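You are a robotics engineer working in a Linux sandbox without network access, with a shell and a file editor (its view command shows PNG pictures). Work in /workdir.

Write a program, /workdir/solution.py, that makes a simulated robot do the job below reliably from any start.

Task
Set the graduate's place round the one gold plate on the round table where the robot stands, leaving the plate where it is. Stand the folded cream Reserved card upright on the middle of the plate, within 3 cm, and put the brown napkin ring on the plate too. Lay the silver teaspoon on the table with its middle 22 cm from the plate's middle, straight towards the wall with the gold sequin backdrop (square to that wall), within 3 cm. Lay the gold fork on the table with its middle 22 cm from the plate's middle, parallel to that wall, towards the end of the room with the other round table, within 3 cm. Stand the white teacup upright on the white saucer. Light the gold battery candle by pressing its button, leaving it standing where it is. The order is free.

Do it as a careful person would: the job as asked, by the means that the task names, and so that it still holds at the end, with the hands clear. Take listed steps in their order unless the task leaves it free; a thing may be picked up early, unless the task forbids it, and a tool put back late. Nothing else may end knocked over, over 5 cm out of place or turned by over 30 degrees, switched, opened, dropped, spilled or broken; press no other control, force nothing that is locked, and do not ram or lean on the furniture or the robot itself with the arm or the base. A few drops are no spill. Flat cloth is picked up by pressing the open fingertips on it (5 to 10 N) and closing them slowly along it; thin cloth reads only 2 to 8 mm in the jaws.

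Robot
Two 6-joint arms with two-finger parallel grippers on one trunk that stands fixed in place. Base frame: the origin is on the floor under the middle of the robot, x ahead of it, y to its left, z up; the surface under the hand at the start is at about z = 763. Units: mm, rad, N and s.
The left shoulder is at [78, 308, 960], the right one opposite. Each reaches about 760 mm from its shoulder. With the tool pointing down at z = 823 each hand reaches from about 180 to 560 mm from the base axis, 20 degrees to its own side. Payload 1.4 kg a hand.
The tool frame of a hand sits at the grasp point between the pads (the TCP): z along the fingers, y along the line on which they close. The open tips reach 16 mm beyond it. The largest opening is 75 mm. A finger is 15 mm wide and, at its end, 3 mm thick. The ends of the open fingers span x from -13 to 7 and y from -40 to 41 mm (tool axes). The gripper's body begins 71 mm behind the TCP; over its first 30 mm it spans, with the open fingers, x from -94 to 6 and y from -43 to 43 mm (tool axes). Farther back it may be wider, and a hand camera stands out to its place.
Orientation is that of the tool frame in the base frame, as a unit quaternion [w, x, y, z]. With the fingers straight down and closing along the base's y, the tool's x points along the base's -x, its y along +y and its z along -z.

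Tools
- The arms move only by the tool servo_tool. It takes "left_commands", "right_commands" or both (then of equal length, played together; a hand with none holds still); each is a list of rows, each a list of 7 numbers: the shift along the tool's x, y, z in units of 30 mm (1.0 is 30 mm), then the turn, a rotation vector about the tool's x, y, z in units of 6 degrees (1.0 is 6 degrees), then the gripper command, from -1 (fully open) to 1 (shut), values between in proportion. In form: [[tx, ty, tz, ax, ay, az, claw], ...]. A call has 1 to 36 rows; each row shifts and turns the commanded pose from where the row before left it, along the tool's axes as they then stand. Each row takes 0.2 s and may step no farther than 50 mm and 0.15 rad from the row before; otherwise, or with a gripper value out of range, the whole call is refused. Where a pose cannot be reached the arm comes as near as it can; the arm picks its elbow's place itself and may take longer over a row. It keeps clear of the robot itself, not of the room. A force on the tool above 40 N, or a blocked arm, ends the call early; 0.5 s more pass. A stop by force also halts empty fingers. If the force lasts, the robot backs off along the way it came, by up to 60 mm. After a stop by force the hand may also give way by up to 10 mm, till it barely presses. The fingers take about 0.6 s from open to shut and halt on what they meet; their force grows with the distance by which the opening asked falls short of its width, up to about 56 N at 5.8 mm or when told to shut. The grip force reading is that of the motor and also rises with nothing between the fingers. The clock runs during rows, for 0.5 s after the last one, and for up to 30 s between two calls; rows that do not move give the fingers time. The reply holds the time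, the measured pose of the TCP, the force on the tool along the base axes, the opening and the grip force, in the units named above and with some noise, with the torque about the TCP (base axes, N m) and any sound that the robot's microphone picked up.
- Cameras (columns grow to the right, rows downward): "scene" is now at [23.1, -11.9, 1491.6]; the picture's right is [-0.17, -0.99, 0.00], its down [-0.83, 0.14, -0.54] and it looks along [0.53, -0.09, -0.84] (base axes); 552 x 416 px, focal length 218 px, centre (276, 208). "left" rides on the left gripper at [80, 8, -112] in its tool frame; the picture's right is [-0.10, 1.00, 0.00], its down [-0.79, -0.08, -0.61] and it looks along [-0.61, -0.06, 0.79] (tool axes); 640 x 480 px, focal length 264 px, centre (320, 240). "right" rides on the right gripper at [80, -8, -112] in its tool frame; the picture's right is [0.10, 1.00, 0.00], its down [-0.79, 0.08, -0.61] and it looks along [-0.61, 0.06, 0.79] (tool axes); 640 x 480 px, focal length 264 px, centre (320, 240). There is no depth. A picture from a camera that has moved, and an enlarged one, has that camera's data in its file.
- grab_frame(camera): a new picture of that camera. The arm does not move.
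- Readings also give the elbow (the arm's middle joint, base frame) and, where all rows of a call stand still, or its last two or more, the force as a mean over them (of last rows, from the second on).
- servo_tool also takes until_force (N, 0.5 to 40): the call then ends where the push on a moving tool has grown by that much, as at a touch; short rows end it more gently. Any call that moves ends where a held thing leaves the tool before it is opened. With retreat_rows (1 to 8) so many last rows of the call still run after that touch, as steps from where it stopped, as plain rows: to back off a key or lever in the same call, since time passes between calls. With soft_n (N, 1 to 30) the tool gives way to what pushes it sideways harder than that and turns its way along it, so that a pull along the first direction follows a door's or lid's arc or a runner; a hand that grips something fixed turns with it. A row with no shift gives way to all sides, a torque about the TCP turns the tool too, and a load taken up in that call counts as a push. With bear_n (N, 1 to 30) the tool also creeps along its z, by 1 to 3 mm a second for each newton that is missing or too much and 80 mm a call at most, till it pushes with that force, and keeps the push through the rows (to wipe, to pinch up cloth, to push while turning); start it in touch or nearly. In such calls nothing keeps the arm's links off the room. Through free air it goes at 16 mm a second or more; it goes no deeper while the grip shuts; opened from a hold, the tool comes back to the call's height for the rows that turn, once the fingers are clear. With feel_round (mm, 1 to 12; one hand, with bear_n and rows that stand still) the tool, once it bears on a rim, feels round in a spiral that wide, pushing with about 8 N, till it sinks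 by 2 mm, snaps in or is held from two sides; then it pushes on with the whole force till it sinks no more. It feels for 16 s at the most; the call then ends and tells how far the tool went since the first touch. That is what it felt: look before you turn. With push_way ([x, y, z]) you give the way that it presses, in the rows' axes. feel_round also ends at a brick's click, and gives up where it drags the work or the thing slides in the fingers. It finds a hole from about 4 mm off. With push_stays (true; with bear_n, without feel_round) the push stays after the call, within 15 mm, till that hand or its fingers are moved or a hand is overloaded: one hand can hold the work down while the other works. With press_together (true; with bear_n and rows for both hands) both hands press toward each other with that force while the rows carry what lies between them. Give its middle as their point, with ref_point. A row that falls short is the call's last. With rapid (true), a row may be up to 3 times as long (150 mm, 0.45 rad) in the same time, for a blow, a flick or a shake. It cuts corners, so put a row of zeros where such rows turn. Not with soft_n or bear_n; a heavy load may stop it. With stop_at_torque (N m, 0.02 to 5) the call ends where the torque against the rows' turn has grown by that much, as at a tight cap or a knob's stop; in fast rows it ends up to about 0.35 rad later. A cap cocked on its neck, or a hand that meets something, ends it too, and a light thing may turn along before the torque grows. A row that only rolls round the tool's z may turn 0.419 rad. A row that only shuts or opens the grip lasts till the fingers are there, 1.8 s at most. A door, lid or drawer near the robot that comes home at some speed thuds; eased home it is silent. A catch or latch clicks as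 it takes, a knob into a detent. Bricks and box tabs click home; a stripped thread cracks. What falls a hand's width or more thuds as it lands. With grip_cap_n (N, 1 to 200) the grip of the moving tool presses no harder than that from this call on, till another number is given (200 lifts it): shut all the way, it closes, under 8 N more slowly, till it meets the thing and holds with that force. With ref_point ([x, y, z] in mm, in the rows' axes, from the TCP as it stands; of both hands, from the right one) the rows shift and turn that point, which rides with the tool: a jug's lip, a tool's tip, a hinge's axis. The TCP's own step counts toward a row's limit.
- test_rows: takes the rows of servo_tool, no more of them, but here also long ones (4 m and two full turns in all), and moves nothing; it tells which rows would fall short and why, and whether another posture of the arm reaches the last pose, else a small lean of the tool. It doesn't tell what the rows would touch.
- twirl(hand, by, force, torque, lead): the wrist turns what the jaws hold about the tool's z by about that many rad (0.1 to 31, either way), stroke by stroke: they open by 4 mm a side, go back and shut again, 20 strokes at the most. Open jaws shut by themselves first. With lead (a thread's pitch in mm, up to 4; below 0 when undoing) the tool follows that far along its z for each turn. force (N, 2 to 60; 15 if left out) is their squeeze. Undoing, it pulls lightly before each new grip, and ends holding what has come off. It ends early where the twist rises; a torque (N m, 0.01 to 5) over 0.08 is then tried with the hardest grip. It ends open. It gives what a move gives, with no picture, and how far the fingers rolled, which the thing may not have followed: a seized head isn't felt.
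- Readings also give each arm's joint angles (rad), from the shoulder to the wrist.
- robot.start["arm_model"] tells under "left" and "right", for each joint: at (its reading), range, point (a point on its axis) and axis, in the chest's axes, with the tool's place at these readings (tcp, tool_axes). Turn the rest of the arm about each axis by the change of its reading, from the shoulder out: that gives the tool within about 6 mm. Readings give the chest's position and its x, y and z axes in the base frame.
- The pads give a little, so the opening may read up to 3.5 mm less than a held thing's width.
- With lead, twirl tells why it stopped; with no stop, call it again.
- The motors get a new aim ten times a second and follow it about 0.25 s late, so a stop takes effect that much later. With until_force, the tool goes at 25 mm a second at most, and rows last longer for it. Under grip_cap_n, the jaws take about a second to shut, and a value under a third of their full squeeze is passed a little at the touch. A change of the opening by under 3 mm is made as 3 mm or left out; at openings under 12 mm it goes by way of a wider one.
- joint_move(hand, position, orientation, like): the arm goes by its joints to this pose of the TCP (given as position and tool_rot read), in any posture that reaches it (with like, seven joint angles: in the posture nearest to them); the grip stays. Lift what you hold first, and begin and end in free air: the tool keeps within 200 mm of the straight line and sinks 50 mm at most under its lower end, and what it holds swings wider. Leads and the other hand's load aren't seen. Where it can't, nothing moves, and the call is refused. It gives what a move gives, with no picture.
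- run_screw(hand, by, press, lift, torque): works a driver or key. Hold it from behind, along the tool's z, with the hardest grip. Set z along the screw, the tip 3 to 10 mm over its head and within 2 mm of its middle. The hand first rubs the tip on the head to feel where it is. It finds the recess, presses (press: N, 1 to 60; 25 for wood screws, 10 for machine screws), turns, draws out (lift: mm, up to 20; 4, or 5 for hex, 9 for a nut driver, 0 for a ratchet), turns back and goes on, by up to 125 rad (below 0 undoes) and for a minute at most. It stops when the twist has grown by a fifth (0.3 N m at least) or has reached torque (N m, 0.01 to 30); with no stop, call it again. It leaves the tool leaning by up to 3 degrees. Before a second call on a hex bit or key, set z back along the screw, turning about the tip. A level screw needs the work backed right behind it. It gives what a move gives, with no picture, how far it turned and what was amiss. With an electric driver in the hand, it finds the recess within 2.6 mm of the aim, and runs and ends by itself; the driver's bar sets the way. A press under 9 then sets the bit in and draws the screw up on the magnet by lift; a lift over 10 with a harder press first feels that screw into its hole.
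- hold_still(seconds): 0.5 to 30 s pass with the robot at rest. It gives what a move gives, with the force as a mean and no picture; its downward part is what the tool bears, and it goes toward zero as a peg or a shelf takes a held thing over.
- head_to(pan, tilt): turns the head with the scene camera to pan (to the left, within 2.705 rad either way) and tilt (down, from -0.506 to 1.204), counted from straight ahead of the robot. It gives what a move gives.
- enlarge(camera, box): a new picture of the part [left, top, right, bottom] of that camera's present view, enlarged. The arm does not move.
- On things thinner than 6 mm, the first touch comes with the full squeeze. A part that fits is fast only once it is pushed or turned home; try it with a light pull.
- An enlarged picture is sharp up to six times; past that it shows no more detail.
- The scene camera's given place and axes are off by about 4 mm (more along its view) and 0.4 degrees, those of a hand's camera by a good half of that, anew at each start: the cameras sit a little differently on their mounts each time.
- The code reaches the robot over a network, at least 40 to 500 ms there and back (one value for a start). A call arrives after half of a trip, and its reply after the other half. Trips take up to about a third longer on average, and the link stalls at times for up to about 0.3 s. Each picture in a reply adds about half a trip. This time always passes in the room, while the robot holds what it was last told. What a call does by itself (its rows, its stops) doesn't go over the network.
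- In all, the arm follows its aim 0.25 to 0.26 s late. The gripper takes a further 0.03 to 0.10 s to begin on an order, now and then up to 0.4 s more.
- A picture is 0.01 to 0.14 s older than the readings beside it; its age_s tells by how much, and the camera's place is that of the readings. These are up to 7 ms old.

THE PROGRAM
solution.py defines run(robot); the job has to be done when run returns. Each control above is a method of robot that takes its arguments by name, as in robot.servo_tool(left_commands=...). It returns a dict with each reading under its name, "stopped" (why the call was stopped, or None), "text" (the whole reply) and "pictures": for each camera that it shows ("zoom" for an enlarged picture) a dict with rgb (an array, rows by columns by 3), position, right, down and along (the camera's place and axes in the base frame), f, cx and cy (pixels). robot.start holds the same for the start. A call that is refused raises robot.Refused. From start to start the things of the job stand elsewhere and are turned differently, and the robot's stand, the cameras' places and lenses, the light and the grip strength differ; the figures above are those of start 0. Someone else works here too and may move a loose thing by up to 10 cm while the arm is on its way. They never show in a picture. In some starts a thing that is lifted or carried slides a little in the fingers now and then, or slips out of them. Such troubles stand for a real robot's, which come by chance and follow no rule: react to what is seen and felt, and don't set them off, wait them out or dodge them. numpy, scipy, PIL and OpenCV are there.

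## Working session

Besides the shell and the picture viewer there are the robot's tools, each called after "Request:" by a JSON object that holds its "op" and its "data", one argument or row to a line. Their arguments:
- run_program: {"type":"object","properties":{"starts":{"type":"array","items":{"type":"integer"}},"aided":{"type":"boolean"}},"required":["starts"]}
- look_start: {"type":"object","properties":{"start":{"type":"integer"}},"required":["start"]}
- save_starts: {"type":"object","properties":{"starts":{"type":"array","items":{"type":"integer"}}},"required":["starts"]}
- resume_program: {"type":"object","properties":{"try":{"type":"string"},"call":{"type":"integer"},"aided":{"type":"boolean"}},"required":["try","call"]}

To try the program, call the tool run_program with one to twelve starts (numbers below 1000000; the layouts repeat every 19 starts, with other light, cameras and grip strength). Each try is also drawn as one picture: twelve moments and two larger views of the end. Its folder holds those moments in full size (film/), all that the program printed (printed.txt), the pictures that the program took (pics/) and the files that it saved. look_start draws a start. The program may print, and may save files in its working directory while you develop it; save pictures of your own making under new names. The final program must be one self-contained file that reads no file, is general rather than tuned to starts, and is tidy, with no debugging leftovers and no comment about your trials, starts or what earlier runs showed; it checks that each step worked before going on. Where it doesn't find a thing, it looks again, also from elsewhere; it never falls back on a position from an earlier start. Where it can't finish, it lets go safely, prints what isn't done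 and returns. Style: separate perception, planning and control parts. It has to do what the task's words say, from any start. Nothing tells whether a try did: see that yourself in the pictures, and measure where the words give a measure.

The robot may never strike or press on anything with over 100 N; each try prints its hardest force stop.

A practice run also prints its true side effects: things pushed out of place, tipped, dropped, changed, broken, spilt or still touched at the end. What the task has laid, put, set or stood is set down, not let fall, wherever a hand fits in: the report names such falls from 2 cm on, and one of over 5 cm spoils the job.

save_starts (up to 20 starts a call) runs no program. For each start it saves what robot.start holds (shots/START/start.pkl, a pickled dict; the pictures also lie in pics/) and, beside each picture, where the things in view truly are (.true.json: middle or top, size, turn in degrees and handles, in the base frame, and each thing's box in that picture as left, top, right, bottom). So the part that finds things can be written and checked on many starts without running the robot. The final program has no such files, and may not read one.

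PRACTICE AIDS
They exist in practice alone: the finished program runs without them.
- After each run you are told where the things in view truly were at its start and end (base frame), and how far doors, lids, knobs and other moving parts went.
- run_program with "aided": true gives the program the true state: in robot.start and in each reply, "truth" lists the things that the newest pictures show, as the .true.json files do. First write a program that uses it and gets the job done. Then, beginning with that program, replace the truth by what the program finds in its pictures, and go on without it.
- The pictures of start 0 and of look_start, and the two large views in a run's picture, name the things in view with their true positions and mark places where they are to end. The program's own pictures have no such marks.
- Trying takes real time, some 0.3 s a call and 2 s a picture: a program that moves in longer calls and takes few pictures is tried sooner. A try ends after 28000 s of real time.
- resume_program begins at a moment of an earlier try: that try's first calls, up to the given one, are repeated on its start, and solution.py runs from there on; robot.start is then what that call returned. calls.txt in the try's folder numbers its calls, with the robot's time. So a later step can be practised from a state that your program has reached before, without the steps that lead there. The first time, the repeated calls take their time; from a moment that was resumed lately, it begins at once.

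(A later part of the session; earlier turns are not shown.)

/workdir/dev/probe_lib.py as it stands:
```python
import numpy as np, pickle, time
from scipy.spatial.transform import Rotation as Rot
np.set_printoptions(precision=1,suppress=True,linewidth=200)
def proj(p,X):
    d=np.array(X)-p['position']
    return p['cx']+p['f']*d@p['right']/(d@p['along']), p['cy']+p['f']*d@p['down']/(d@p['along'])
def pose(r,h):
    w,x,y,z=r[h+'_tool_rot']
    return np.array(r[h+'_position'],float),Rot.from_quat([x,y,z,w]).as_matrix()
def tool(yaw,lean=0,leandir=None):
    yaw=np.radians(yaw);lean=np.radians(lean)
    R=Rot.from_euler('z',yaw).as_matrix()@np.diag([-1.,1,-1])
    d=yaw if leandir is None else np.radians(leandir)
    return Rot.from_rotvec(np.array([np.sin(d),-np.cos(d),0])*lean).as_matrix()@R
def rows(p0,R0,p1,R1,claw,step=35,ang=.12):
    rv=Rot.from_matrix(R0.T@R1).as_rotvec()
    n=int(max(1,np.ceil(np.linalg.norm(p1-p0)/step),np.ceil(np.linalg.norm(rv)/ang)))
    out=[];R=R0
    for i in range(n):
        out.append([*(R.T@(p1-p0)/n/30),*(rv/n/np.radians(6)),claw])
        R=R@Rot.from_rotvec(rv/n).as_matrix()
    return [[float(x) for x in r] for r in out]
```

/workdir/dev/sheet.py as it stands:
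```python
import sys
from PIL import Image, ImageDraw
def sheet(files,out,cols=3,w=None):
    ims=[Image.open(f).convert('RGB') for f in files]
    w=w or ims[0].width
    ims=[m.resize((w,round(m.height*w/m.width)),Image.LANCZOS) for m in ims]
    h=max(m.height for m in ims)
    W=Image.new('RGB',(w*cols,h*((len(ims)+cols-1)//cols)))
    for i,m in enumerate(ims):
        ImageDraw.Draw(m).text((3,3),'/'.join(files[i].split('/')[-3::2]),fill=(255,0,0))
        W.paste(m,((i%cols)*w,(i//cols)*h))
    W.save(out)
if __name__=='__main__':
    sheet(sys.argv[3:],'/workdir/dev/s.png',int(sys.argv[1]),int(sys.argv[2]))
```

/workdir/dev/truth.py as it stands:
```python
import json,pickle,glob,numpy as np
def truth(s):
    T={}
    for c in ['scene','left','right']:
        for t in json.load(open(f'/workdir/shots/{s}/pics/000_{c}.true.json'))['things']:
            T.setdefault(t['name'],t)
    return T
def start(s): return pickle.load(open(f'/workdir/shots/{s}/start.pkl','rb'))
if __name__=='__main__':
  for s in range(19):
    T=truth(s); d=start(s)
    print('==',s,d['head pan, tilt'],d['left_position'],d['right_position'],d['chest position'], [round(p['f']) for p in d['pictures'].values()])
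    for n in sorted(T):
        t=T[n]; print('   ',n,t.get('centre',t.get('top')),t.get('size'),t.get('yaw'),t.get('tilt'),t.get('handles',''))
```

Request:
{"op": "run_program", "data": {
  "starts": [0],
  "aided": true
}}

```text
start 0: the program ran to its end; ended at 30 s after 20 calls; force stops 0; side effects: none; picture: runs/005_start0/film.png
truly, at the start (base frame, mm): table card middle [586.0, 103.0, 791.0], turned 0.0 degrees; charger top [431.0, -106.0, 767.0], turned -135.0 degrees; teaspoon middle [397.0, -424.0, 770.0], turned 0.0 degrees; front round table top [1025.0, -106.0, 763.0], turned -135.0 degrees; fork middle [478.0, 232.0, 771.0], turned 0.0 degrees; napkin ring middle [756.0, 261.0, 777.0], turned -43.0 degrees; teacup middle [495.0, -572.0, 794.0], turned 146.0 degrees; gold candle button middle [632.0, -99.0, 858.0], slid to -0.0 (shut 0.0, open 2.0); charger plate middle [431.0, -106.0, 772.0], turned -135.0 degrees; battery candle middle [651.0, -99.0, 825.0], turned -90.0 degrees; saucer middle [647.0, -384.0, 773.0], turned 137.0 degrees
truly, at the end (base frame, mm): table card middle [586.0, 103.0, 791.0], turned 0.0 degrees; charger top [431.0, -106.0, 767.0], turned -135.0 degrees; teaspoon middle [397.0, -424.0, 770.0], turned 0.0 degrees; front round table top [1025.0, -106.0, 763.0], turned -135.0 degrees; fork middle [478.0, 232.0, 771.0], turned 0.0 degrees; napkin ring middle [756.0, 261.0, 777.0], turned -43.0 degrees; teacup middle [495.0, -572.0, 794.0], turned 146.0 degrees; gold candle button middle [632.0, -99.0, 858.0], slid to -0.0 (shut 0.0, open 2.0); charger plate middle [431.0, -106.0, 772.0], turned -135.0 degrees; battery candle middle [651.0, -99.0, 825.0], turned -90.0 degrees
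truly, parts that move: gold candle button slides from 0 (shut) to 2 (open) mm: -0 at the start, -0 to -0 on the way, -0 at the end
1000] err [ 0.2  1.6 -1.1] [0.2 0.3 0.2] [0.0, 4.8, -3.2] None 2.9 []
right [400, -300, 1000] err [-2.  -4.1  1.9] [-0.3 -0.3 -1. ] [-6.1, 0.3, -3.8] None 8.2 []
right [590, -115, 960] err [0.1 1.2 5.2] [ 0.4 -0.9 -0. ] [-11.0, -5.6, -2.9] None 10.5 []
[{'name': 'table card', 'centre': [586.0, 103.0, 791.0], 'size': [90.0, 45.0, 56.0], 'yaw': 0.0, 'tilt': 0, 'foot_top_z': [763.0, 819.0]}, {'name': 'charger', 'top': [431.0, -106.0, 767.0], 'size': [166.0, 166.0], 'yaw': -135.0}, {'name': 'teaspoon', 'centre': [397.0, -424.0, 770.0], 'size': [140.0, 29.0, 14.0], 'yaw': 0.0, 'tilt': 0, 'foot_top_z': [763.0, 777.0], 'handles': [[378.0, -424.0, 770.0]]}, {'name': 'front round table', 'top': [1025.0, -106.0, 763.0], 'size': [1040.0, 1040.0], 'yaw': -135.0}, {'name': 'fork', 'centre': [478.0, 232.0, 771.0], 'size': [186.0, 25.0, 16.0], 'yaw': 0.0, 'tilt': 0, 'foot_top_z': [763.0, 779.0]}, {'name': 'napkin ring', 'centre': [756.0, 261.0, 777.0], 'size': [46.0, 46.0, 28.0], 'yaw': -43.0, 'tilt': 0, 'foot_top_z': [763.0, 791.0]}, {'name': 'teacup', 'centre': [495.0, -572.0, 794.0], 'size': [112.0, 86.0, 62.0], 'yaw': 146.0, 'tilt': 0, 'foot_top_z': [763.0, 825.0], 'handles': [[452.0, -542.0, 803.0]]}, {'name': 'saucer', 'top': [647.0, -384.0, 769.0], 'size': [70.0, 70.0], 'yaw': 137.0}, {'name': 'gold candle button', 'centre': [632.0, -99.0, 858.0], 'moves': 'slides', 'axis': [0.0, 0.0, -1.0], 'now': -0.0, 'shut_open': [0.0, 2.0]}, {'name': 'battery candle', 'centre': [651.0, -99.0, 825.0], 'size': [75.0, 75.0, 124.0], 'yaw': -90.0, 'tilt': 0, 'foot_top_z': [763.0, 887.0]}, {'name': 'charger plate', 'centre': [431.0, -106.0, 772.0], 'size': [332.0, 332.0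, 18.0], 'yaw': -135.0, 'tilt': 0, 'foot_top_z': [763.0, 781.0]}, {'name': 'saucer', 'centre': [647.0, -384.0, 773.0], 'size': [150.0, 148.0, 20.0], 'yaw': 137.0, 'tilt': 0, 'foot_top_z': [763.0, 783.0]}, {'name': 'flat-topped centrepiece stand', 'centre': [1004.0, -103.0, 1333.0], 'size': [220.0, 762.0, 1140.0], 'yaw': -97.0, 'tilt': 0, 'foot_top_z': [763.0, 1903.0]}]
right [400, -150, 1000] err [ 9.   5.2 -7.4] [ 0.6 -0.1  0. ] [9.8, 4.4, 3.5] None 14.2 []
right [400, -100, 1150] err [-5.2 -3.5  3.2] [-1.1  1.2  0.8] [1.2, -1.3, 0.7] None 18.5 []
right [450, -100, 1150] err [-3.2  1.4  6.9] [-0.1 -0.9 -0.1] [0.4, 0.0, 3.3] None 22.2 []
right [450, -100, 1150] err [ 3.4 -0.2 -3.7] [0.7 0.4 0.2] [0.3, -1.4, -0.6] None 26.4 []
right [450, -100, 1150] err [ 1.2  0.5 -3.4] [-0.5  0.3 -0.2] [1.7, 3.6, -1.8] None 29.3 []
```

```bash
cd /workdir; ls runs/005_start0/pics/*.png; python3 dev/sheet.py 3 552 $(ls runs/005_start0/pics/*.png | tail -n +5)
```

```text
runs/005_start0/pics/000_left.png
runs/005_start0/pics/000_right.png
runs/005_start0/pics/000_scene.png
runs/005_start0/pics/003_scene.png
runs/005_start0/pics/004_zoom.png
runs/005_start0/pics/005_zoom.png
runs/005_start0/pics/006_zoom.png
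runs/005_start0/pics/010_right.png
runs/005_start0/pics/011_zoom.png
runs/005_start0/pics/013_zoom.png
runs/005_start0/pics/014_right.png
runs/005_start0/pics/017_zoom.png
runs/005_start0/pics/019_zoom.png
runs/005_start0/pics/023_zoom.png
```

View /workdir/dev/s.png

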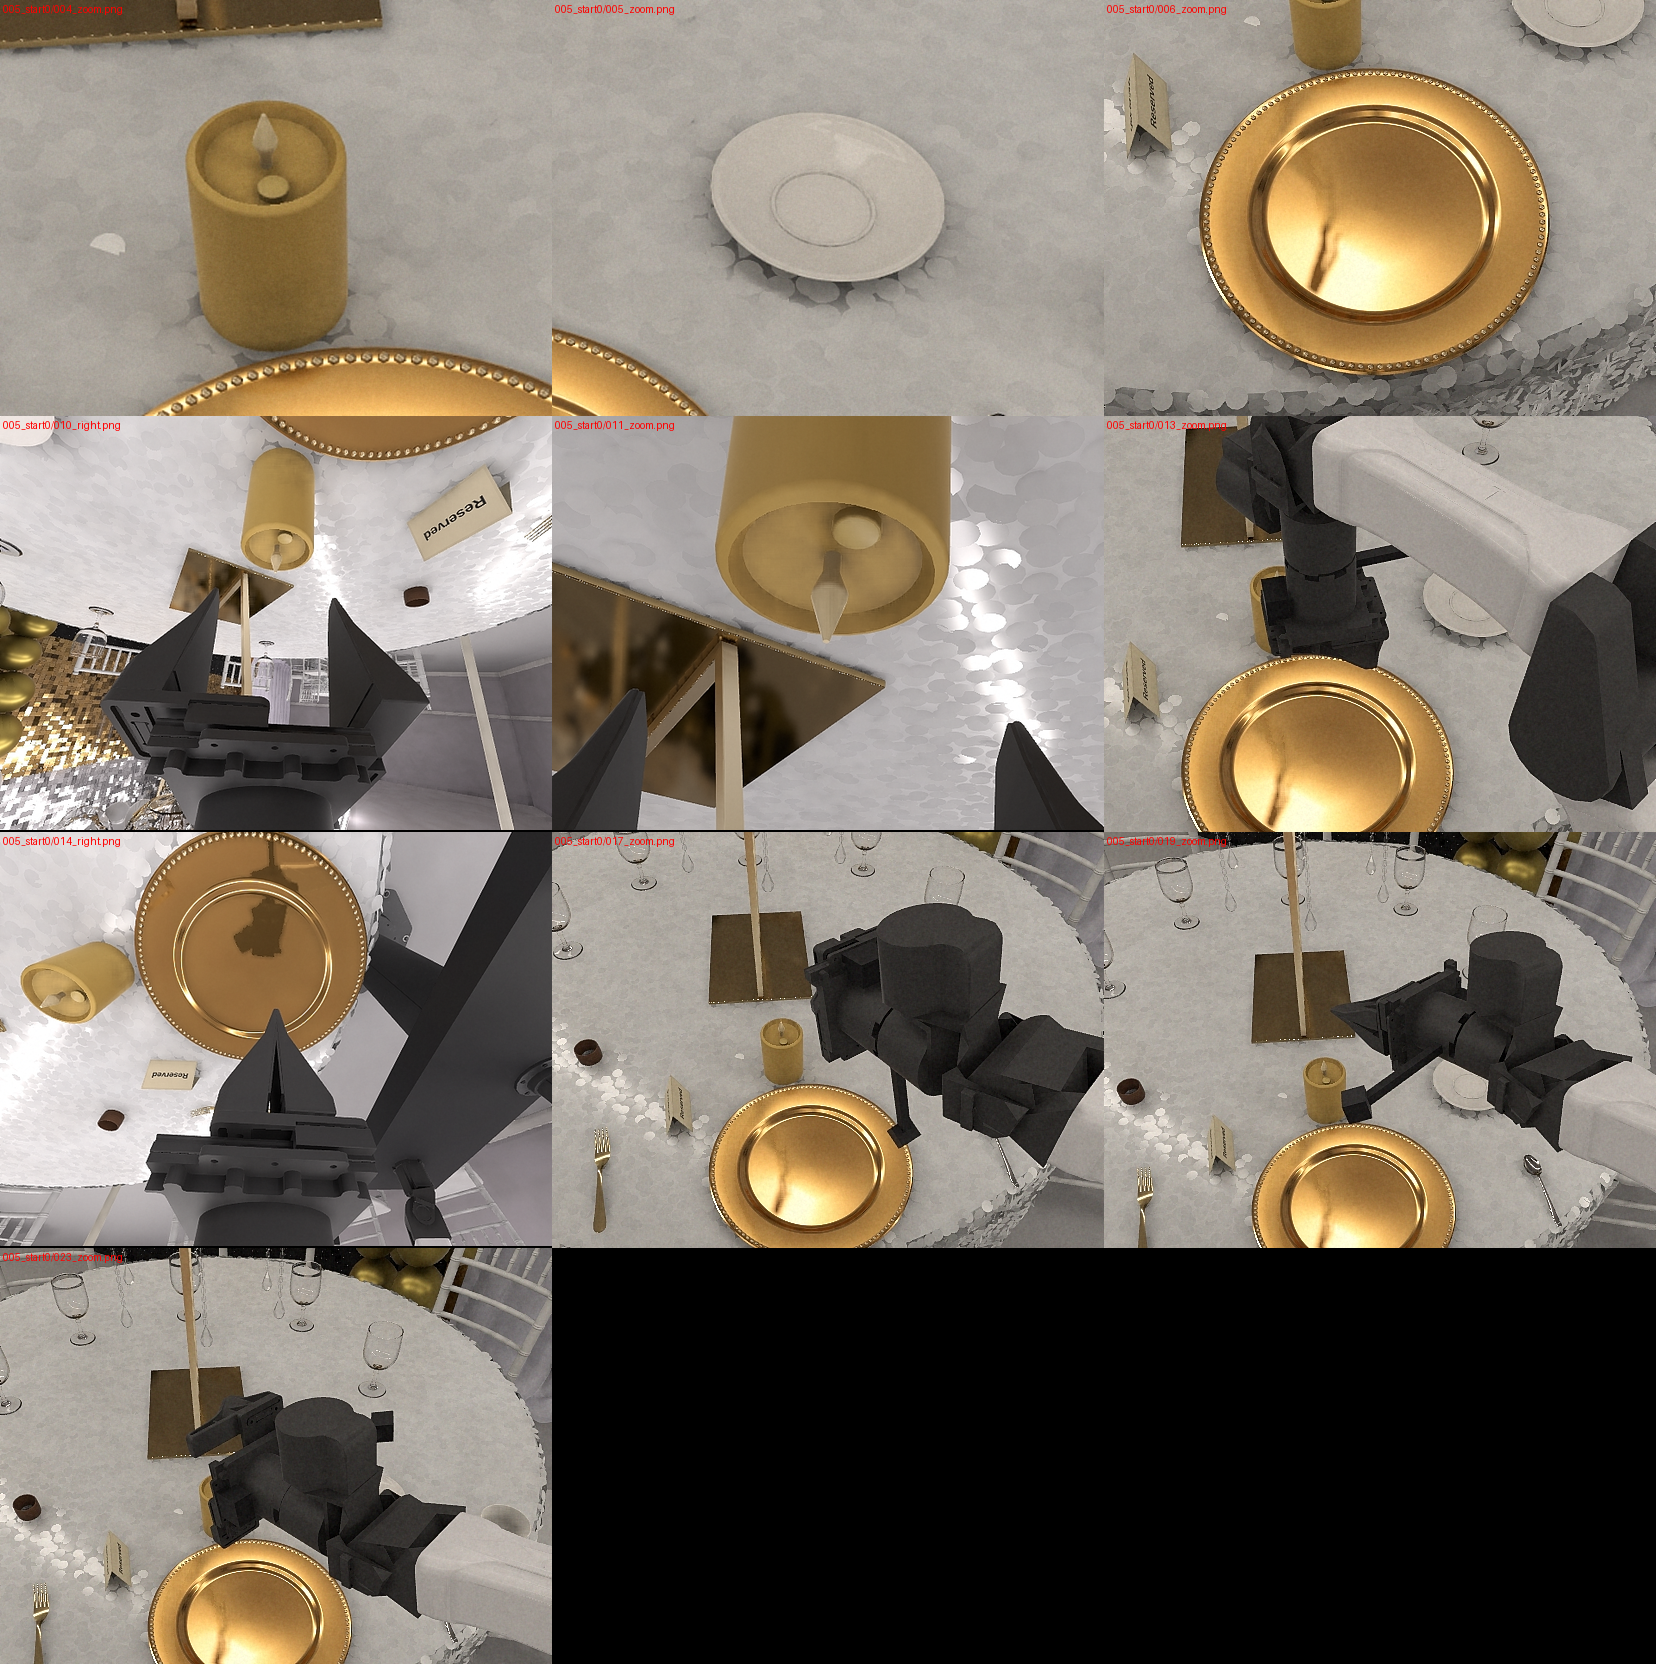

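```bash
cd /workdir; cat > dev/pic.py <<'E'
import json,numpy as np,cv2
from PIL import Image
def load(f):
    d=json.load(open(f[:-4]+'.json'))
    p={k:(np.array(v) if isinstance(v,list) else v) for k,v in d.items()}
    p['rgb']=np.array(Image.open(f).convert('RGB'));return p
def proj(p,X):
    d=np.array(X,float)-p['position'];z=d@p['along']
    return np.stack([p['cx']+p['f']*(d@p['right'])/z,p['cy']+p['f']*(d@p['down'])/z],-1)
def ray(p,uv):
    uv=np.array(uv,float)
    return p['along']+((uv[...,:1]-p['cx'])*p['right']+(uv[...,1:]-p['cy'])*p['down'])/p['f']
def onz(p,uv,z):
    r=ray(p,uv);return p['position']+r*((z-p['position'][2])/r[...,2:])
def circ(c,r,z,n=90):
    a=np.linspace(0,2*np.pi,n);return np.c_[c[0]+r*np.cos(a),c[1]+r*np.sin(a),np.full(n,z)]
def draw(im,uv,col=(255,0,0),s=1):
    cv2.polylines(im,[np.round(((uv+0.0)*s-.5)*16).astype(np.int32)],False,col,1,cv2.LINE_AA,4)
E
cd dev; python3 - <<'E'
from pic import *
from truth import *
ims=[]
fs=[('../runs/005_start0/pics/010_right.png',0),('../runs/005_start0/pics/014_right.png',0)]+[(f'../shots/{s}/pics/000_right.png',s) for s in (0,1,2,3,4,6,9)]
for f,s in fs:
    p=load(f);T=truth(s);im=p['rgb'].copy()
    draw(im,proj(p,circ(T['charger plate']['centre'],166,781)))
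    draw(im,proj(p,circ(T['battery candle']['centre'],37.5,863)))
    draw(im,proj(p,circ(T['napkin ring']['centre'],23,791)))
    draw(im,proj(p,circ(T['teacup']['centre'],43,825)))
    c=np.array(T['teaspoon']['centre']);draw(im,proj(p,[c-[70,0,0],c+[70,0,0]]))
    ims.append(cv2.resize(im,(552,414),interpolation=cv2.INTER_AREA))
Image.fromarray(np.vstack([np.hstack(ims[i:i+3]) for i in(0,3,6)])).save('s.png')
E
```

```text
(no output)
```

View /workdir/dev/s.png

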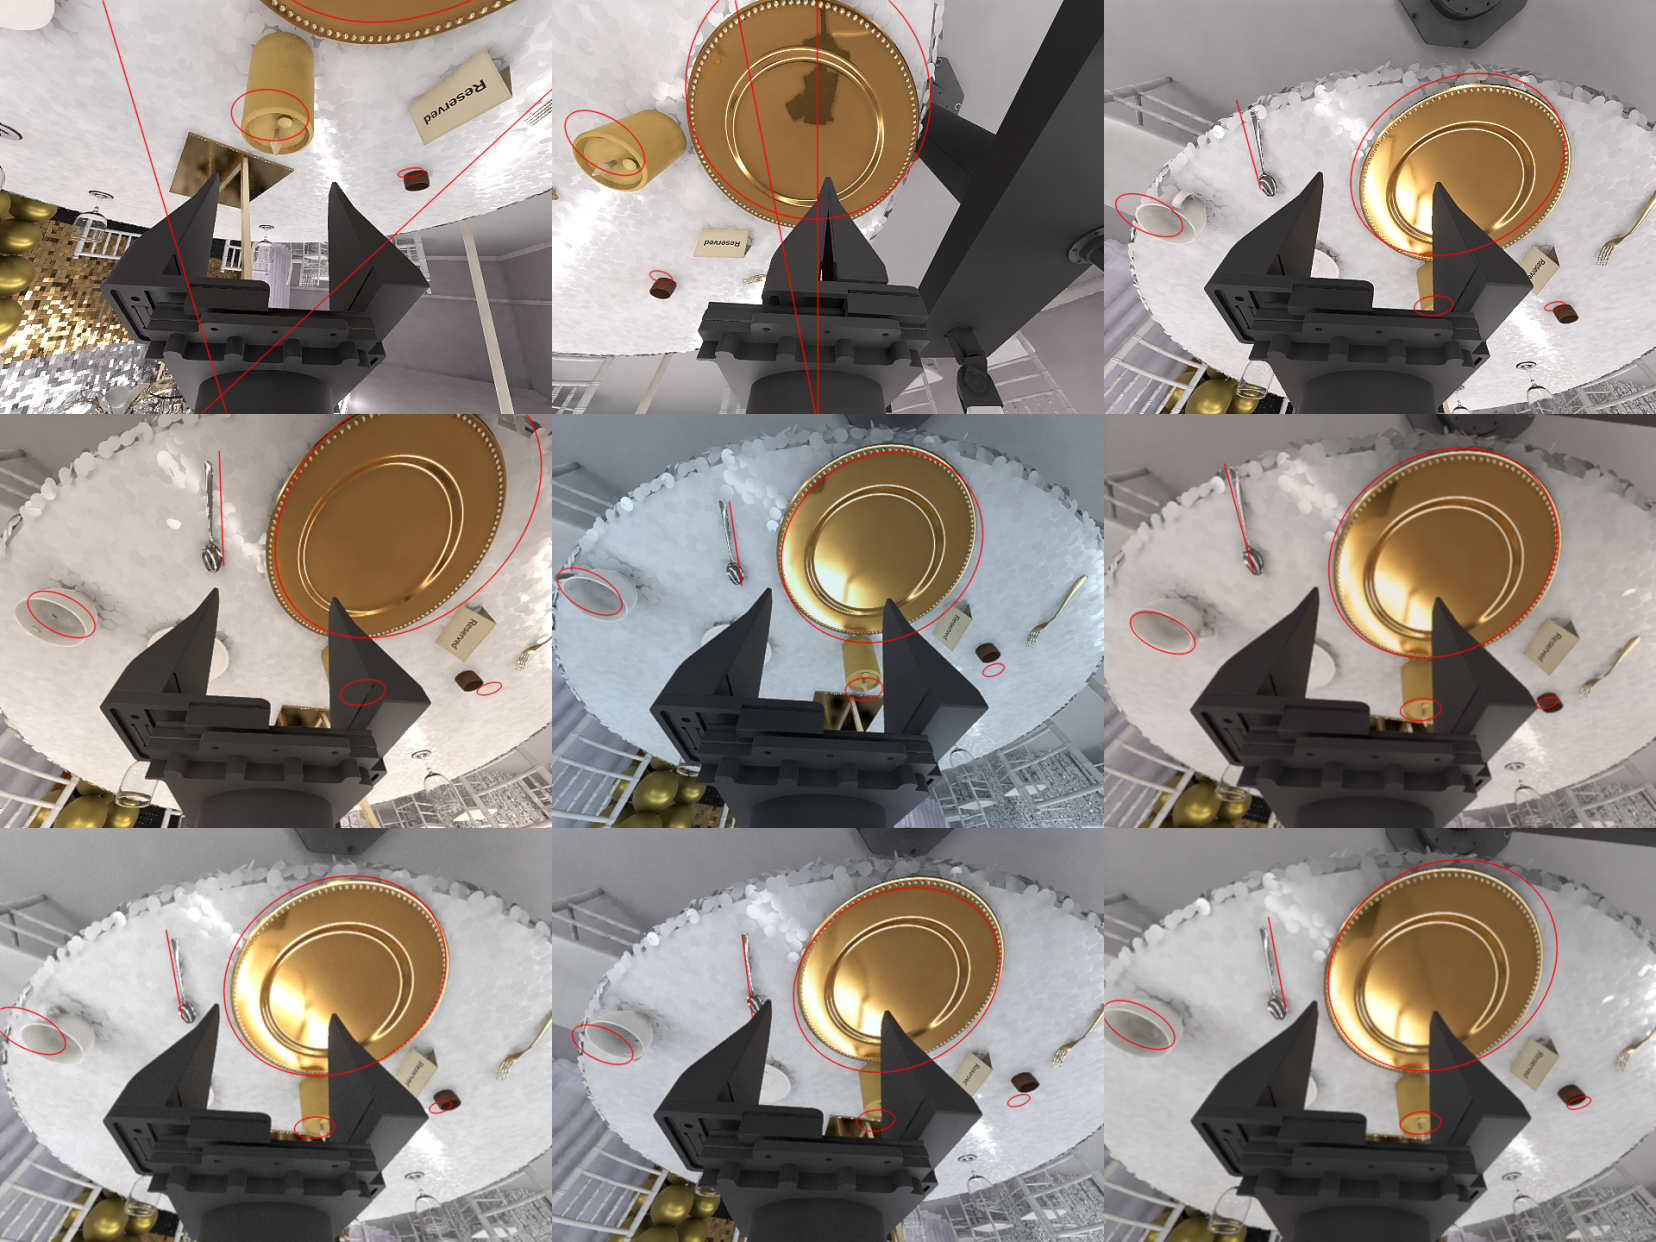

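```bash
cd /workdir; cat dev/probe_lib.py > solution.py; cat >> solution.py <<'E'
def run(robot):
    r=robot.start
    log=[]
    cmd={h:pose(r,h) for h in('left','right')}
    def go(h,p,R,claw=-1,**k):
        nonlocal r
        p0,R0=cmd[h]; p=np.array(p,float)
        r=robot.servo_tool(**{h+'_commands':rows(p0,R0,p,R,claw)},**k)
        cmd[h]=(p,R)
        p1,R1=pose(r,h)
        print(h,p,'err',p1-p,np.degrees(Rot.from_matrix(R1@R.T).as_rotvec()),r[h+'_force'],r['stopped'],r['time_s'])
    def shot(h):
        x=robot.grab_frame(camera=h)
        log.append((h,{k:v for k,v in r.items() if k!='pictures'},x['pictures'][h]))
    P=[t for t in r['truth'] if t['name']=='charger plate'][0]['centre']
    o=np.array([P[0]-431,P[1]+106,0])
    for p,R in[([380,-200,960],tool(10,0)),([450,-130,930],tool(25,10)),([380,-200,960],tool(10,0)),([300,-260,960],tool(0,0)),([380,-200,960],tool(10,0)),
        ([500,-120,960],tool(25,30)),([400,-100,900],tool(70,0)),([400,-60,930],tool(-40,0)),([480,-260,900],tool(45,10)),([520,-300,930],tool(80,15,20)),([350,-300,880],tool(30,0)),([450,-330,900],tool(20,30)),([480,-170,1020],tool(20,45)),([330,-150,980],tool(30,10))]:
        go('right',p+o,R);shot('right')
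    go('right',[120,-560,1000],tool(-75,10))
    for p,R in[([380,150,960],tool(-25,0)),([400,50,930],tool(-35,10)),([380,150,960],tool(-25,0)),([300,200,960],tool(-25,0)),([380,150,960],tool(-25,0)),
        ([420,-80,960],tool(-45,30)),([440,20,930],tool(0,15,-30)),([420,100,900],tool(-80,0)),([520,120,930],tool(-60,15,-30)),([450,200,900],tool(-40,10)),([500,30,1020],tool(-30,45)),([320,0,980],tool(-40,10))]:
        go('left',p+o,R);shot('left')
    pickle.dump((robot.start,log),open('log.pkl','wb'))
E
```

```text
(no output)
```

Request:
{"op": "run_program", "data": {
  "starts": [0,1,6],
  "aided": true
}}

```text
start 0: the program ran to its end; ended at 62 s after 53 calls; force stops 0; side effects: none; picture: runs/006_start0/film.png
truly, at the start (base frame, mm): table card middle [586.0, 103.0, 791.0], turned 0.0 degrees; charger top [431.0, -106.0, 767.0], turned -135.0 degrees; teaspoon middle [397.0, -424.0, 770.0], turned 0.0 degrees; front round table top [1025.0, -106.0, 763.0], turned -135.0 degrees; fork middle [478.0, 232.0, 771.0], turned 0.0 degrees; napkin ring middle [756.0, 261.0, 777.0], turned -43.0 degrees; teacup middle [495.0, -572.0, 794.0], turned 146.0 degrees; gold candle button middle [632.0, -99.0, 858.0], slid to -0.0 (shut 0.0, open 2.0); charger plate middle [431.0, -106.0, 772.0], turned -135.0 degrees; battery candle middle [651.0, -99.0, 825.0], turned -90.0 degrees; saucer middle [647.0, -384.0, 773.0], turned 137.0 degrees
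truly, at the end (base frame, mm): table card middle [586.0, 103.0, 791.0], turned 0.0 degrees; charger top [431.0, -106.0, 767.0], turned -135.0 degrees; teaspoon middle [397.0, -424.0, 770.0], turned 0.0 degrees; fork middle [478.0, 232.0, 771.0], turned 0.0 degrees; napkin ring middle [756.0, 261.0, 777.0], turned -43.0 degrees; teacup middle [495.0, -572.0, 794.0], turned 146.0 degrees; saucer top [647.0, -384.0, 769.0], turned 137.0 degrees; charger plate middle [431.0, -106.0, 772.0], turned -135.0 degrees; battery candle middle [651.0, -99.0, 825.0], turned -90.0 degrees
truly, parts that move: gold candle button slides from 0 (shut) to 2 (open) mm: -0 at the start, -0 to -0 on the way, -0 at the end
right [ 380. -200.  960.] err [ 1.6 -2.2  1. ] [ 0.2 -0.7 -0.6] [-6.1, -2.2, -2.7] None 1.3
right [ 450. -130.  930.] err [ 0.4 -3.7  2.7] [ 0.1 -0.2 -0.6] [-1.6, -1.3, 0.3] None 2.9
right [ 380. -200.  960.] err [ 1.4 -0.1 -1.8] [0.1 0.1 0.7] [7.3, 2.5, 2.6] None 4.5
right [ 300. -260.  960.] err [-1.2 -0.8 -4.5] [-0.1  0.5  0.5] [5.9, 2.5, 1.5] None 6.1
right [ 380. -200.  960.] err [-0.5 -4.6 -0.3] [ 0.2 -0.7 -0.7] [-7.8, -2.4, -1.9] None 7.7
right [ 500. -120.  960.] err [-1.2 -4.3  5.7] [ 0.2 -0.7 -0.6] [6.2, 2.4, 3.5] None 9.7
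right [ 400. -100.  900.] err [1.4 0.2 2.8] [ 0.8 -0.4 -0.8] [-5.3, -3.2, 0.1] None 12.3
right [400. -60. 930.] err [ 0.8  1.8 -4.8] [-0.2  0.4  0.4] [6.3, 4.0, -0.4] None 16.6
right [ 480. -260.  900.] err [-0.3 -0.6 -0.9] [-0.5  0.1  0.1] [-6.2, 0.0, -0.4] None 20.1
right [ 520. -300.  930.] err [ 0.   2.7 -5.4] [0.2 0.7 0.1] [-2.1, -0.4, -1.3] None 22.7
right [ 350. -300.  880.] err [ 1.2 -1.2 -1.8] [0.  0.7 0.6] [4.5, 1.1, 0.3] None 25.3
right [ 450. -330.  900.] err [-0.7  0.7 -1.7] [-0.5  0.7  0.5] [0.3, 0.9, 0.6] None 27.3
right [ 480. -170. 1020.] err [-0.8 -4.2 -5.5] [0.1 0.8 0.3] [-4.4, -1.2, -4.2] None 29.5
right [ 330. -150.  980.] err [-0.6 -2.7  1.9] [ 0.4 -0.5  0. ] [-1.6, -1.9, -0.2] None 31.6
right [ 120. -560. 1000.] err [3.8 0.5 0.2] [ 0.3 -0.3  0.8] [-0.7, 3.5, -3.5] None 35.9
left [380. 150. 960.] err [2.8 2.2 1. ] [-0.3 -0.3 -0.2] [-4.6, 3.5, -1.7] None 38.4
left [400.  50. 930.] err [1.8 1.6 1.9] [-0.2  0.1 -0.1] [5.2, -2.5, 1.5] None 40.4
left [380. 150. 960.] err [ 1.3 -3.7 -5.4] [0.1 0.1 0. ] [5.1, -1.6, 0.9] None 42.2
left [300. 200. 960.] err [ 0.2  0.3 -1.2] [0.3 0.4 0. ] [4.9, -4.4, 1.6] None 43.8
left [380. 150. 960.] err [-0.8  2.5 -0.1] [-0.1 -0.4 -0.1] [-7.4, 5.0, -3.2] None 45.4
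left [420. -80. 960.] err [-3.3  3.1  2.7] [-0.1  0.6  0.3] [-7.6, 9.1, -4.4] None 47.8
left [440.  20. 930.] err [ 1.9 -1.4  5.2] [-0.4 -0.9 -0.3] [4.2, -2.8, 2.7] None 50.4
left [420. 100. 900.] err [ 0.4  1.2 -4. ] [0.2 0.7 0.7] [9.6, -6.8, 0.7] None 53.8
left [520. 120. 930.] err [-1.2  3.5  3. ] [ 0.2 -0.  -0.4] [-10.9, 4.1, -3.1] None 55.6
left [450. 200. 900.] err [-1.9  0.2 -1.3] [ 0.5  0.7 -0.3] [8.8, -1.9, 0.6] None 57.4
left [ 500.   30. 1020.] err [-2.2  1.3 -7.3] [ 0.7  1.4 -0.4] [-2.6, 3.4, -2.9] None 59.8
left [320.   0. 980.] err [3.1 1.5 1.2] [ 0.1 -0.4  0.1] [-6.9, 6.8, -4.5] None 62.0

start 1: the program ran to its end; ended at 64 s after 53 calls; force stops 0; side effects: none; picture: runs/006_start1/film.png
truly, at the start (base frame, mm): table card middle [488.0, 45.0, 791.0], turned 0.0 degrees; charger top [361.0, -177.0, 767.0], turned -135.0 degrees; teaspoon middle [346.0, -417.0, 770.0], turned 0.0 degrees; front round table top [955.0, -177.0, 763.0], turned -135.0 degrees; fork middle [496.0, 252.0, 771.0], turned 0.0 degrees; napkin ring middle [633.0, 156.0, 777.0], turned -17.0 degrees; teacup middle [497.0, -646.0, 794.0], turned -62.0 degrees; charger plate middle [361.0, -177.0, 772.0], turned -135.0 degrees; battery candle middle [580.0, -170.0, 825.0], turned -90.0 degrees; saucer middle [590.0, -468.0, 773.0], turned -35.0 degrees
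truly, at the end (base frame, mm): table card middle [488.0, 45.0, 791.0], turned 0.0 degrees; charger top [361.0, -177.0, 767.0], turned -135.0 degrees; teaspoon middle [346.0, -417.0, 770.0], turned 0.0 degrees; front round table top [955.0, -177.0, 763.0], turned -135.0 degrees; napkin ring middle [633.0, 156.0, 777.0], turned -17.0 degrees; teacup middle [497.0, -646.0, 794.0], turned -62.0 degrees; saucer top [590.0, -468.0, 769.0], turned -35.0 degrees; gold candle button middle [561.0, -170.0, 858.0], slid to -0.0 (shut 0.0, open 2.0); charger plate middle [361.0, -177.0, 772.0], turned -135.0 degrees; battery candle middle [580.0, -170.0, 825.0], turned -90.0 degrees
truly, parts that move: gold candle button slides from 0 (shut) to 2 (open) mm: -0 at the start, -0 to -0 on the way, -0 at the end
right [ 310. -271.  960.] err [ 0.5  0.5 -0.2] [-0.1  0.3 -0.2] [5.7, -0.1, 1.0] None 1.3
right [ 380. -201.  930.] err [-2.8 -2.9  0.4] [-0.2  0.1 -0.4] [-4.5, -1.3, -1.2] None 3.0
right [ 310. -271.  960.] err [ 0.7 -0.2 -1.3] [ 0.2 -0.2  0.6] [4.7, 0.9, 1.6] None 4.7
right [ 230. -331.  960.] err [ 1.  -1.2  0.5] [-0.1  0.   0. ] [4.1, 0.3, 1.3] None 6.4
right [ 310. -271.  960.] err [-2.5 -1.6 -0.6] [ 0.1 -0.2 -0.1] [-4.9, -2.6, -2.8] None 8.1
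right [ 430. -191.  960.] err [-0.9 -0.8  1.8] [-0.3  0.2 -0.7] [0.6, -1.0, 1.8] None 10.2
right [ 330. -171.  900.] err [2.8 1.  3.8] [ 0.8 -1.  -0.4] [0.1, -1.0, 0.9] None 12.9
right [ 330. -131.  930.] err [ 1.7  1.9 -1.5] [-0.1  0.1  0.7] [4.2, 2.9, 0.5] None 17.2
right [ 410. -331.  900.] err [-0.7  0.5  1.1] [-0.2  0.  -0.1] [-7.2, 0.9, -2.1] None 21.0
right [ 450. -371.  930.] err [-2.   2.2 -5.5] [0.1 1.1 0.2] [-0.8, 0.4, -1.0] None 23.3
right [ 280. -371.  880.] err [ 0.4  0.2 -0.4] [0.3 0.1 0.6] [4.8, -1.0, 0.1] None 26.0
right [ 380. -401.  900.] err [-3.1  0.9  0.4] [-0.1  0.6  0.4] [-3.6, 2.1, -1.1] None 28.1
right [ 410. -241. 1020.] err [ 1.3  0.  -7.9] [-0.3  1.   0.4] [-2.3, -1.6, -4.0] None 30.4
right [ 260. -221.  980.] err [4.1 0.7 3.2] [ 0.8 -1.  -0. ] [-0.9, -1.4, 0.4] None 32.7
right [ 120. -560. 1000.] err [0.3 0.  0.5] [ 0.1 -0.2  0.7] [-1.0, 5.0, -3.4] None 37.0
left [310.  79. 960.] err [-1.9  2.2  1.7] [-0.3 -0.4 -0.1] [-5.9, 5.5, -3.3] None 39.5
left [330. -21. 930.] err [-2.   3.   2.6] [-0.1  0.4  0.5] [-2.2, 3.8, -2.0] None 41.4
left [310.  79. 960.] err [ 2.2 -0.7 -2. ] [ 0.3 -0.1  0. ] [3.8, -4.2, -0.4] None 43.3
left [230. 129. 960.] err [ 2.3  1.7 -0.5] [0.6 0.1 0. ] [3.5, -3.6, 2.3] None 45.0
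left [310.  79. 960.] err [-0.4  0.   0.5] [ 0.1 -0.6  0. ] [-5.5, 4.2, -3.8] None 46.7
left [ 350. -151.  960.] err [0.5 1.8 3.3] [-0.3  0.2  0.5] [-2.5, 3.4, -0.1] None 49.1
left [370. -51. 930.] err [ 0.5 -1.8 -5.2] [ 0.5 -0.1 -0.4] [4.9, -6.4, 0.9] None 51.7
left [350.  29. 900.] err [ 1.  -1.  -4.4] [0.1 0.8 0.3] [7.1, -6.6, 0.8] None 55.1
left [450.  49. 930.] err [-1.8  1.7  5.8] [-0.1  0.1 -0.4] [-2.7, 0.7, 0.5] None 57.1
left [380. 129. 900.] err [ 1.1  1.8 -1.1] [ 0.5  0.4 -0.6] [6.7, -4.9, 0.9] None 59.0
left [ 430.  -41. 1020.] err [-1.5  3.4  0.9] [ 0.3  0.4 -0.4] [0.8, -0.3, 1.9] None 61.5
left [250. -71. 980.] err [1.  2.7 2.3] [-0.4 -0.4 -0.2] [-3.1, 6.1, -3.0] None 63.8

start 6: the program ran to its end; ended at 67 s after 53 calls; force stops 0; side effects: none; picture: runs/006_start6/film.png
truly, at the start (base frame, mm): table card middle [577.0, 76.0, 791.0], turned 0.0 degrees; charger top [396.0, -141.0, 767.0], turned -135.0 degrees; teaspoon middle [382.0, -382.0, 770.0], turned 0.0 degrees; front round table top [990.0, -141.0, 763.0], turned -135.0 degrees; fork middle [469.0, 257.0, 771.0], turned 0.0 degrees; napkin ring middle [616.0, 221.0, 777.0], turned 1.0 degrees; teacup middle [495.0, -616.0, 794.0], turned -8.0 degrees; gold candle button middle [596.0, -134.0, 858.0], slid to -0.0 (shut 0.0, open 2.0); charger plate middle [396.0, -141.0, 772.0], turned -135.0 degrees; battery candle middle [615.0, -134.0, 825.0], turned -90.0 degrees; saucer middle [643.0, -406.0, 773.0], turned -40.0 degrees
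truly, at the end (base frame, mm): table card middle [577.0, 76.0, 791.0], turned 0.0 degrees; charger top [396.0, -141.0, 767.0], turned -135.0 degrees; teaspoon middle [382.0, -382.0, 770.0], turned 0.0 degrees; front round table top [990.0, -141.0, 763.0], turned -135.0 degrees; fork middle [469.0, 257.0, 771.0], turned 0.0 degrees; napkin ring middle [616.0, 221.0, 777.0], turned 1.0 degrees; teacup middle [495.0, -616.0, 794.0], turned -8.0 degrees; saucer top [643.0, -406.0, 769.0], turned -40.0 degrees; charger plate middle [396.0, -141.0, 772.0], turned -135.0 degrees; battery candle middle [615.0, -134.0, 825.0], turned -90.0 degrees
truly, parts that move: gold candle button slides from 0 (shut) to 2 (open) mm: -0 at the start, -0 to -0 on the way, -0 at the end
right [ 345. -235.  960.] err [-1.6 -0.8 -0.2] [ 0.1  0.5 -0.5] [-4.9, -1.5, -1.8] None 1.3
right [ 415. -165.  930.] err [-2.5 -3.   0.7] [-0.3  0.2 -0.6] [-3.2, -2.5, -0.4] None 3.0
right [ 345. -235.  960.] err [ 1.2  2.6 -1.8] [0.1 0.  0.6] [6.4, 1.7, 1.9] None 4.8
right [ 265. -295.  960.] err [2.2 0.5 0.5] [ 0.  -0.1 -0.1] [3.4, 1.9, 1.7] None 6.7
right [ 345. -235.  960.] err [-0.2 -2.1  1.6] [ 0.2 -0.2 -0.4] [-2.1, -1.6, 0.0] None 8.5
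right [ 465. -155.  960.] err [ 1.7 -3.1  6. ] [ 0.3 -0.3 -0.8] [-3.9, -2.5, 0.4] None 10.7
right [ 365. -135.  900.] err [1.9 1.2 4.5] [ 0.9 -0.9 -0.5] [-4.9, -3.9, 0.7] None 13.6
right [365. -95. 930.] err [ 1.2  1.3 -3.8] [-0.1  0.3  0.5] [3.6, 2.0, 0.8] None 18.0
right [ 445. -295.  900.] err [-1.4  0.1  1.9] [-0.3  0.1  0.1] [-6.3, -0.3, -1.0] None 21.8
right [ 485. -335.  930.] err [-1.7  0.  -5.4] [ 0.  1. -0.] [4.6, 1.1, 0.9] None 24.2
right [ 315. -335.  880.] err [ 2.6 -0.2 -0.5] [0.2 0.3 0.9] [6.3, -0.3, 0.3] None 26.9
right [ 415. -365.  900.] err [-2.7  0.6 -2.6] [-0.4  0.9  0.2] [-3.7, 2.6, -1.8] None 29.1
right [ 445. -205. 1020.] err [ 0.7 -1.4 -5.9] [-0.   0.6  0.2] [4.3, -0.6, 0.7] None 31.5
right [ 295. -185.  980.] err [ 3.4 -1.5  1.8] [ 0.3 -0.6  0.2] [2.3, -0.1, 1.4] None 33.9
right [ 120. -560. 1000.] err [2.8 2.8 1.2] [-0.1 -0.   0.7] [0.0, 5.1, -4.2] None 38.4
left [345. 115. 960.] err [0.1 0.8 0.7] [-0.2 -0.2  0. ] [-6.0, 3.9, -3.1] None 40.9
left [365.  15. 930.] err [-3.   3.6  3.2] [0.1 0.2 0.2] [-6.2, 6.3, -3.4] None 43.0
left [345. 115. 960.] err [ 1.2 -2.4 -2.6] [ 0.5  0.  -0.2] [4.4, -2.4, 1.5] None 45.0
left [265. 165. 960.] err [-0.1 -1.3  0.7] [ 0.5  0.2 -0.1] [2.6, -2.9, 1.3] None 46.8
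left [345. 115. 960.] err [-0.3  1.4  1.3] [ 0.1 -0.6 -0.4] [-6.2, 3.8, -3.0] None 48.6
left [ 385. -115.  960.] err [-1.2  1.   2.4] [0.  0.2 0.2] [-6.9, 9.5, -3.0] None 51.2
left [405. -15. 930.] err [-1.5 -0.1 -6. ] [ 0.8  0.2 -0.3] [-3.0, 2.2, -2.3] None 53.8
left [385.  65. 900.] err [-0.1  0.4 -5.4] [0.5 0.8 0.2] [7.9, -5.5, 0.2] None 57.5
left [485.  85. 930.] err [-1.6  0.9  2. ] [ 0.3 -0.3 -0.5] [-10.4, 5.0, -2.9] None 59.5
left [415. 165. 900.] err [ 0.   0.5 -2.1] [ 0.6  0.7 -0.4] [-0.4, -0.4, -1.5] None 61.5
left [ 465.   -5. 1020.] err [-1.5  0.5 -1.3] [ 0.6  0.5 -0.7] [-6.4, 4.6, -3.9] None 64.2
left [285. -35. 980.] err [0.7 2.2 1.6] [-0.2 -0.5 -0.3] [-2.0, 0.5, -0.9] None 66.5
```

```bash
cd /workdir/dev; python3 - <<'E'
from pic import *
fs=['../runs/003_start0/pics/012_zoom.png','../runs/005_start0/pics/005_zoom.png','../shots/2/pics/000_right.png','../runs/003_start0/pics/008_zoom.png']
rows=[]
for f in fs:
    im=cv2.resize(load(f)['rgb'],(552,416),interpolation=cv2.INTER_AREA)
    L=np.log(cv2.GaussianBlur(im.astype(np.float32),(0,0),1.5)+4)
    w=L[...,0]-L[...,2];w-=np.median(w)
    y=np.log(cv2.GaussianBlur(im.astype(np.float32).mean(2),(0,0),1.0)+4)
    g=np.hypot(cv2.Sobel(y,cv2.CV_32F,1,0),cv2.Sobel(y,cv2.CV_32F,0,1))/8
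    t=lambda a:np.repeat(np.clip(a,0,255).astype(np.uint8)[...,None],3,2)
    rows.append(np.hstack([im,t(100+w*1500),t(g*8000)]))
Image.fromarray(np.vstack(rows)).resize((1380,1387)).save('s.png')
E
```

```text
(no output)
```

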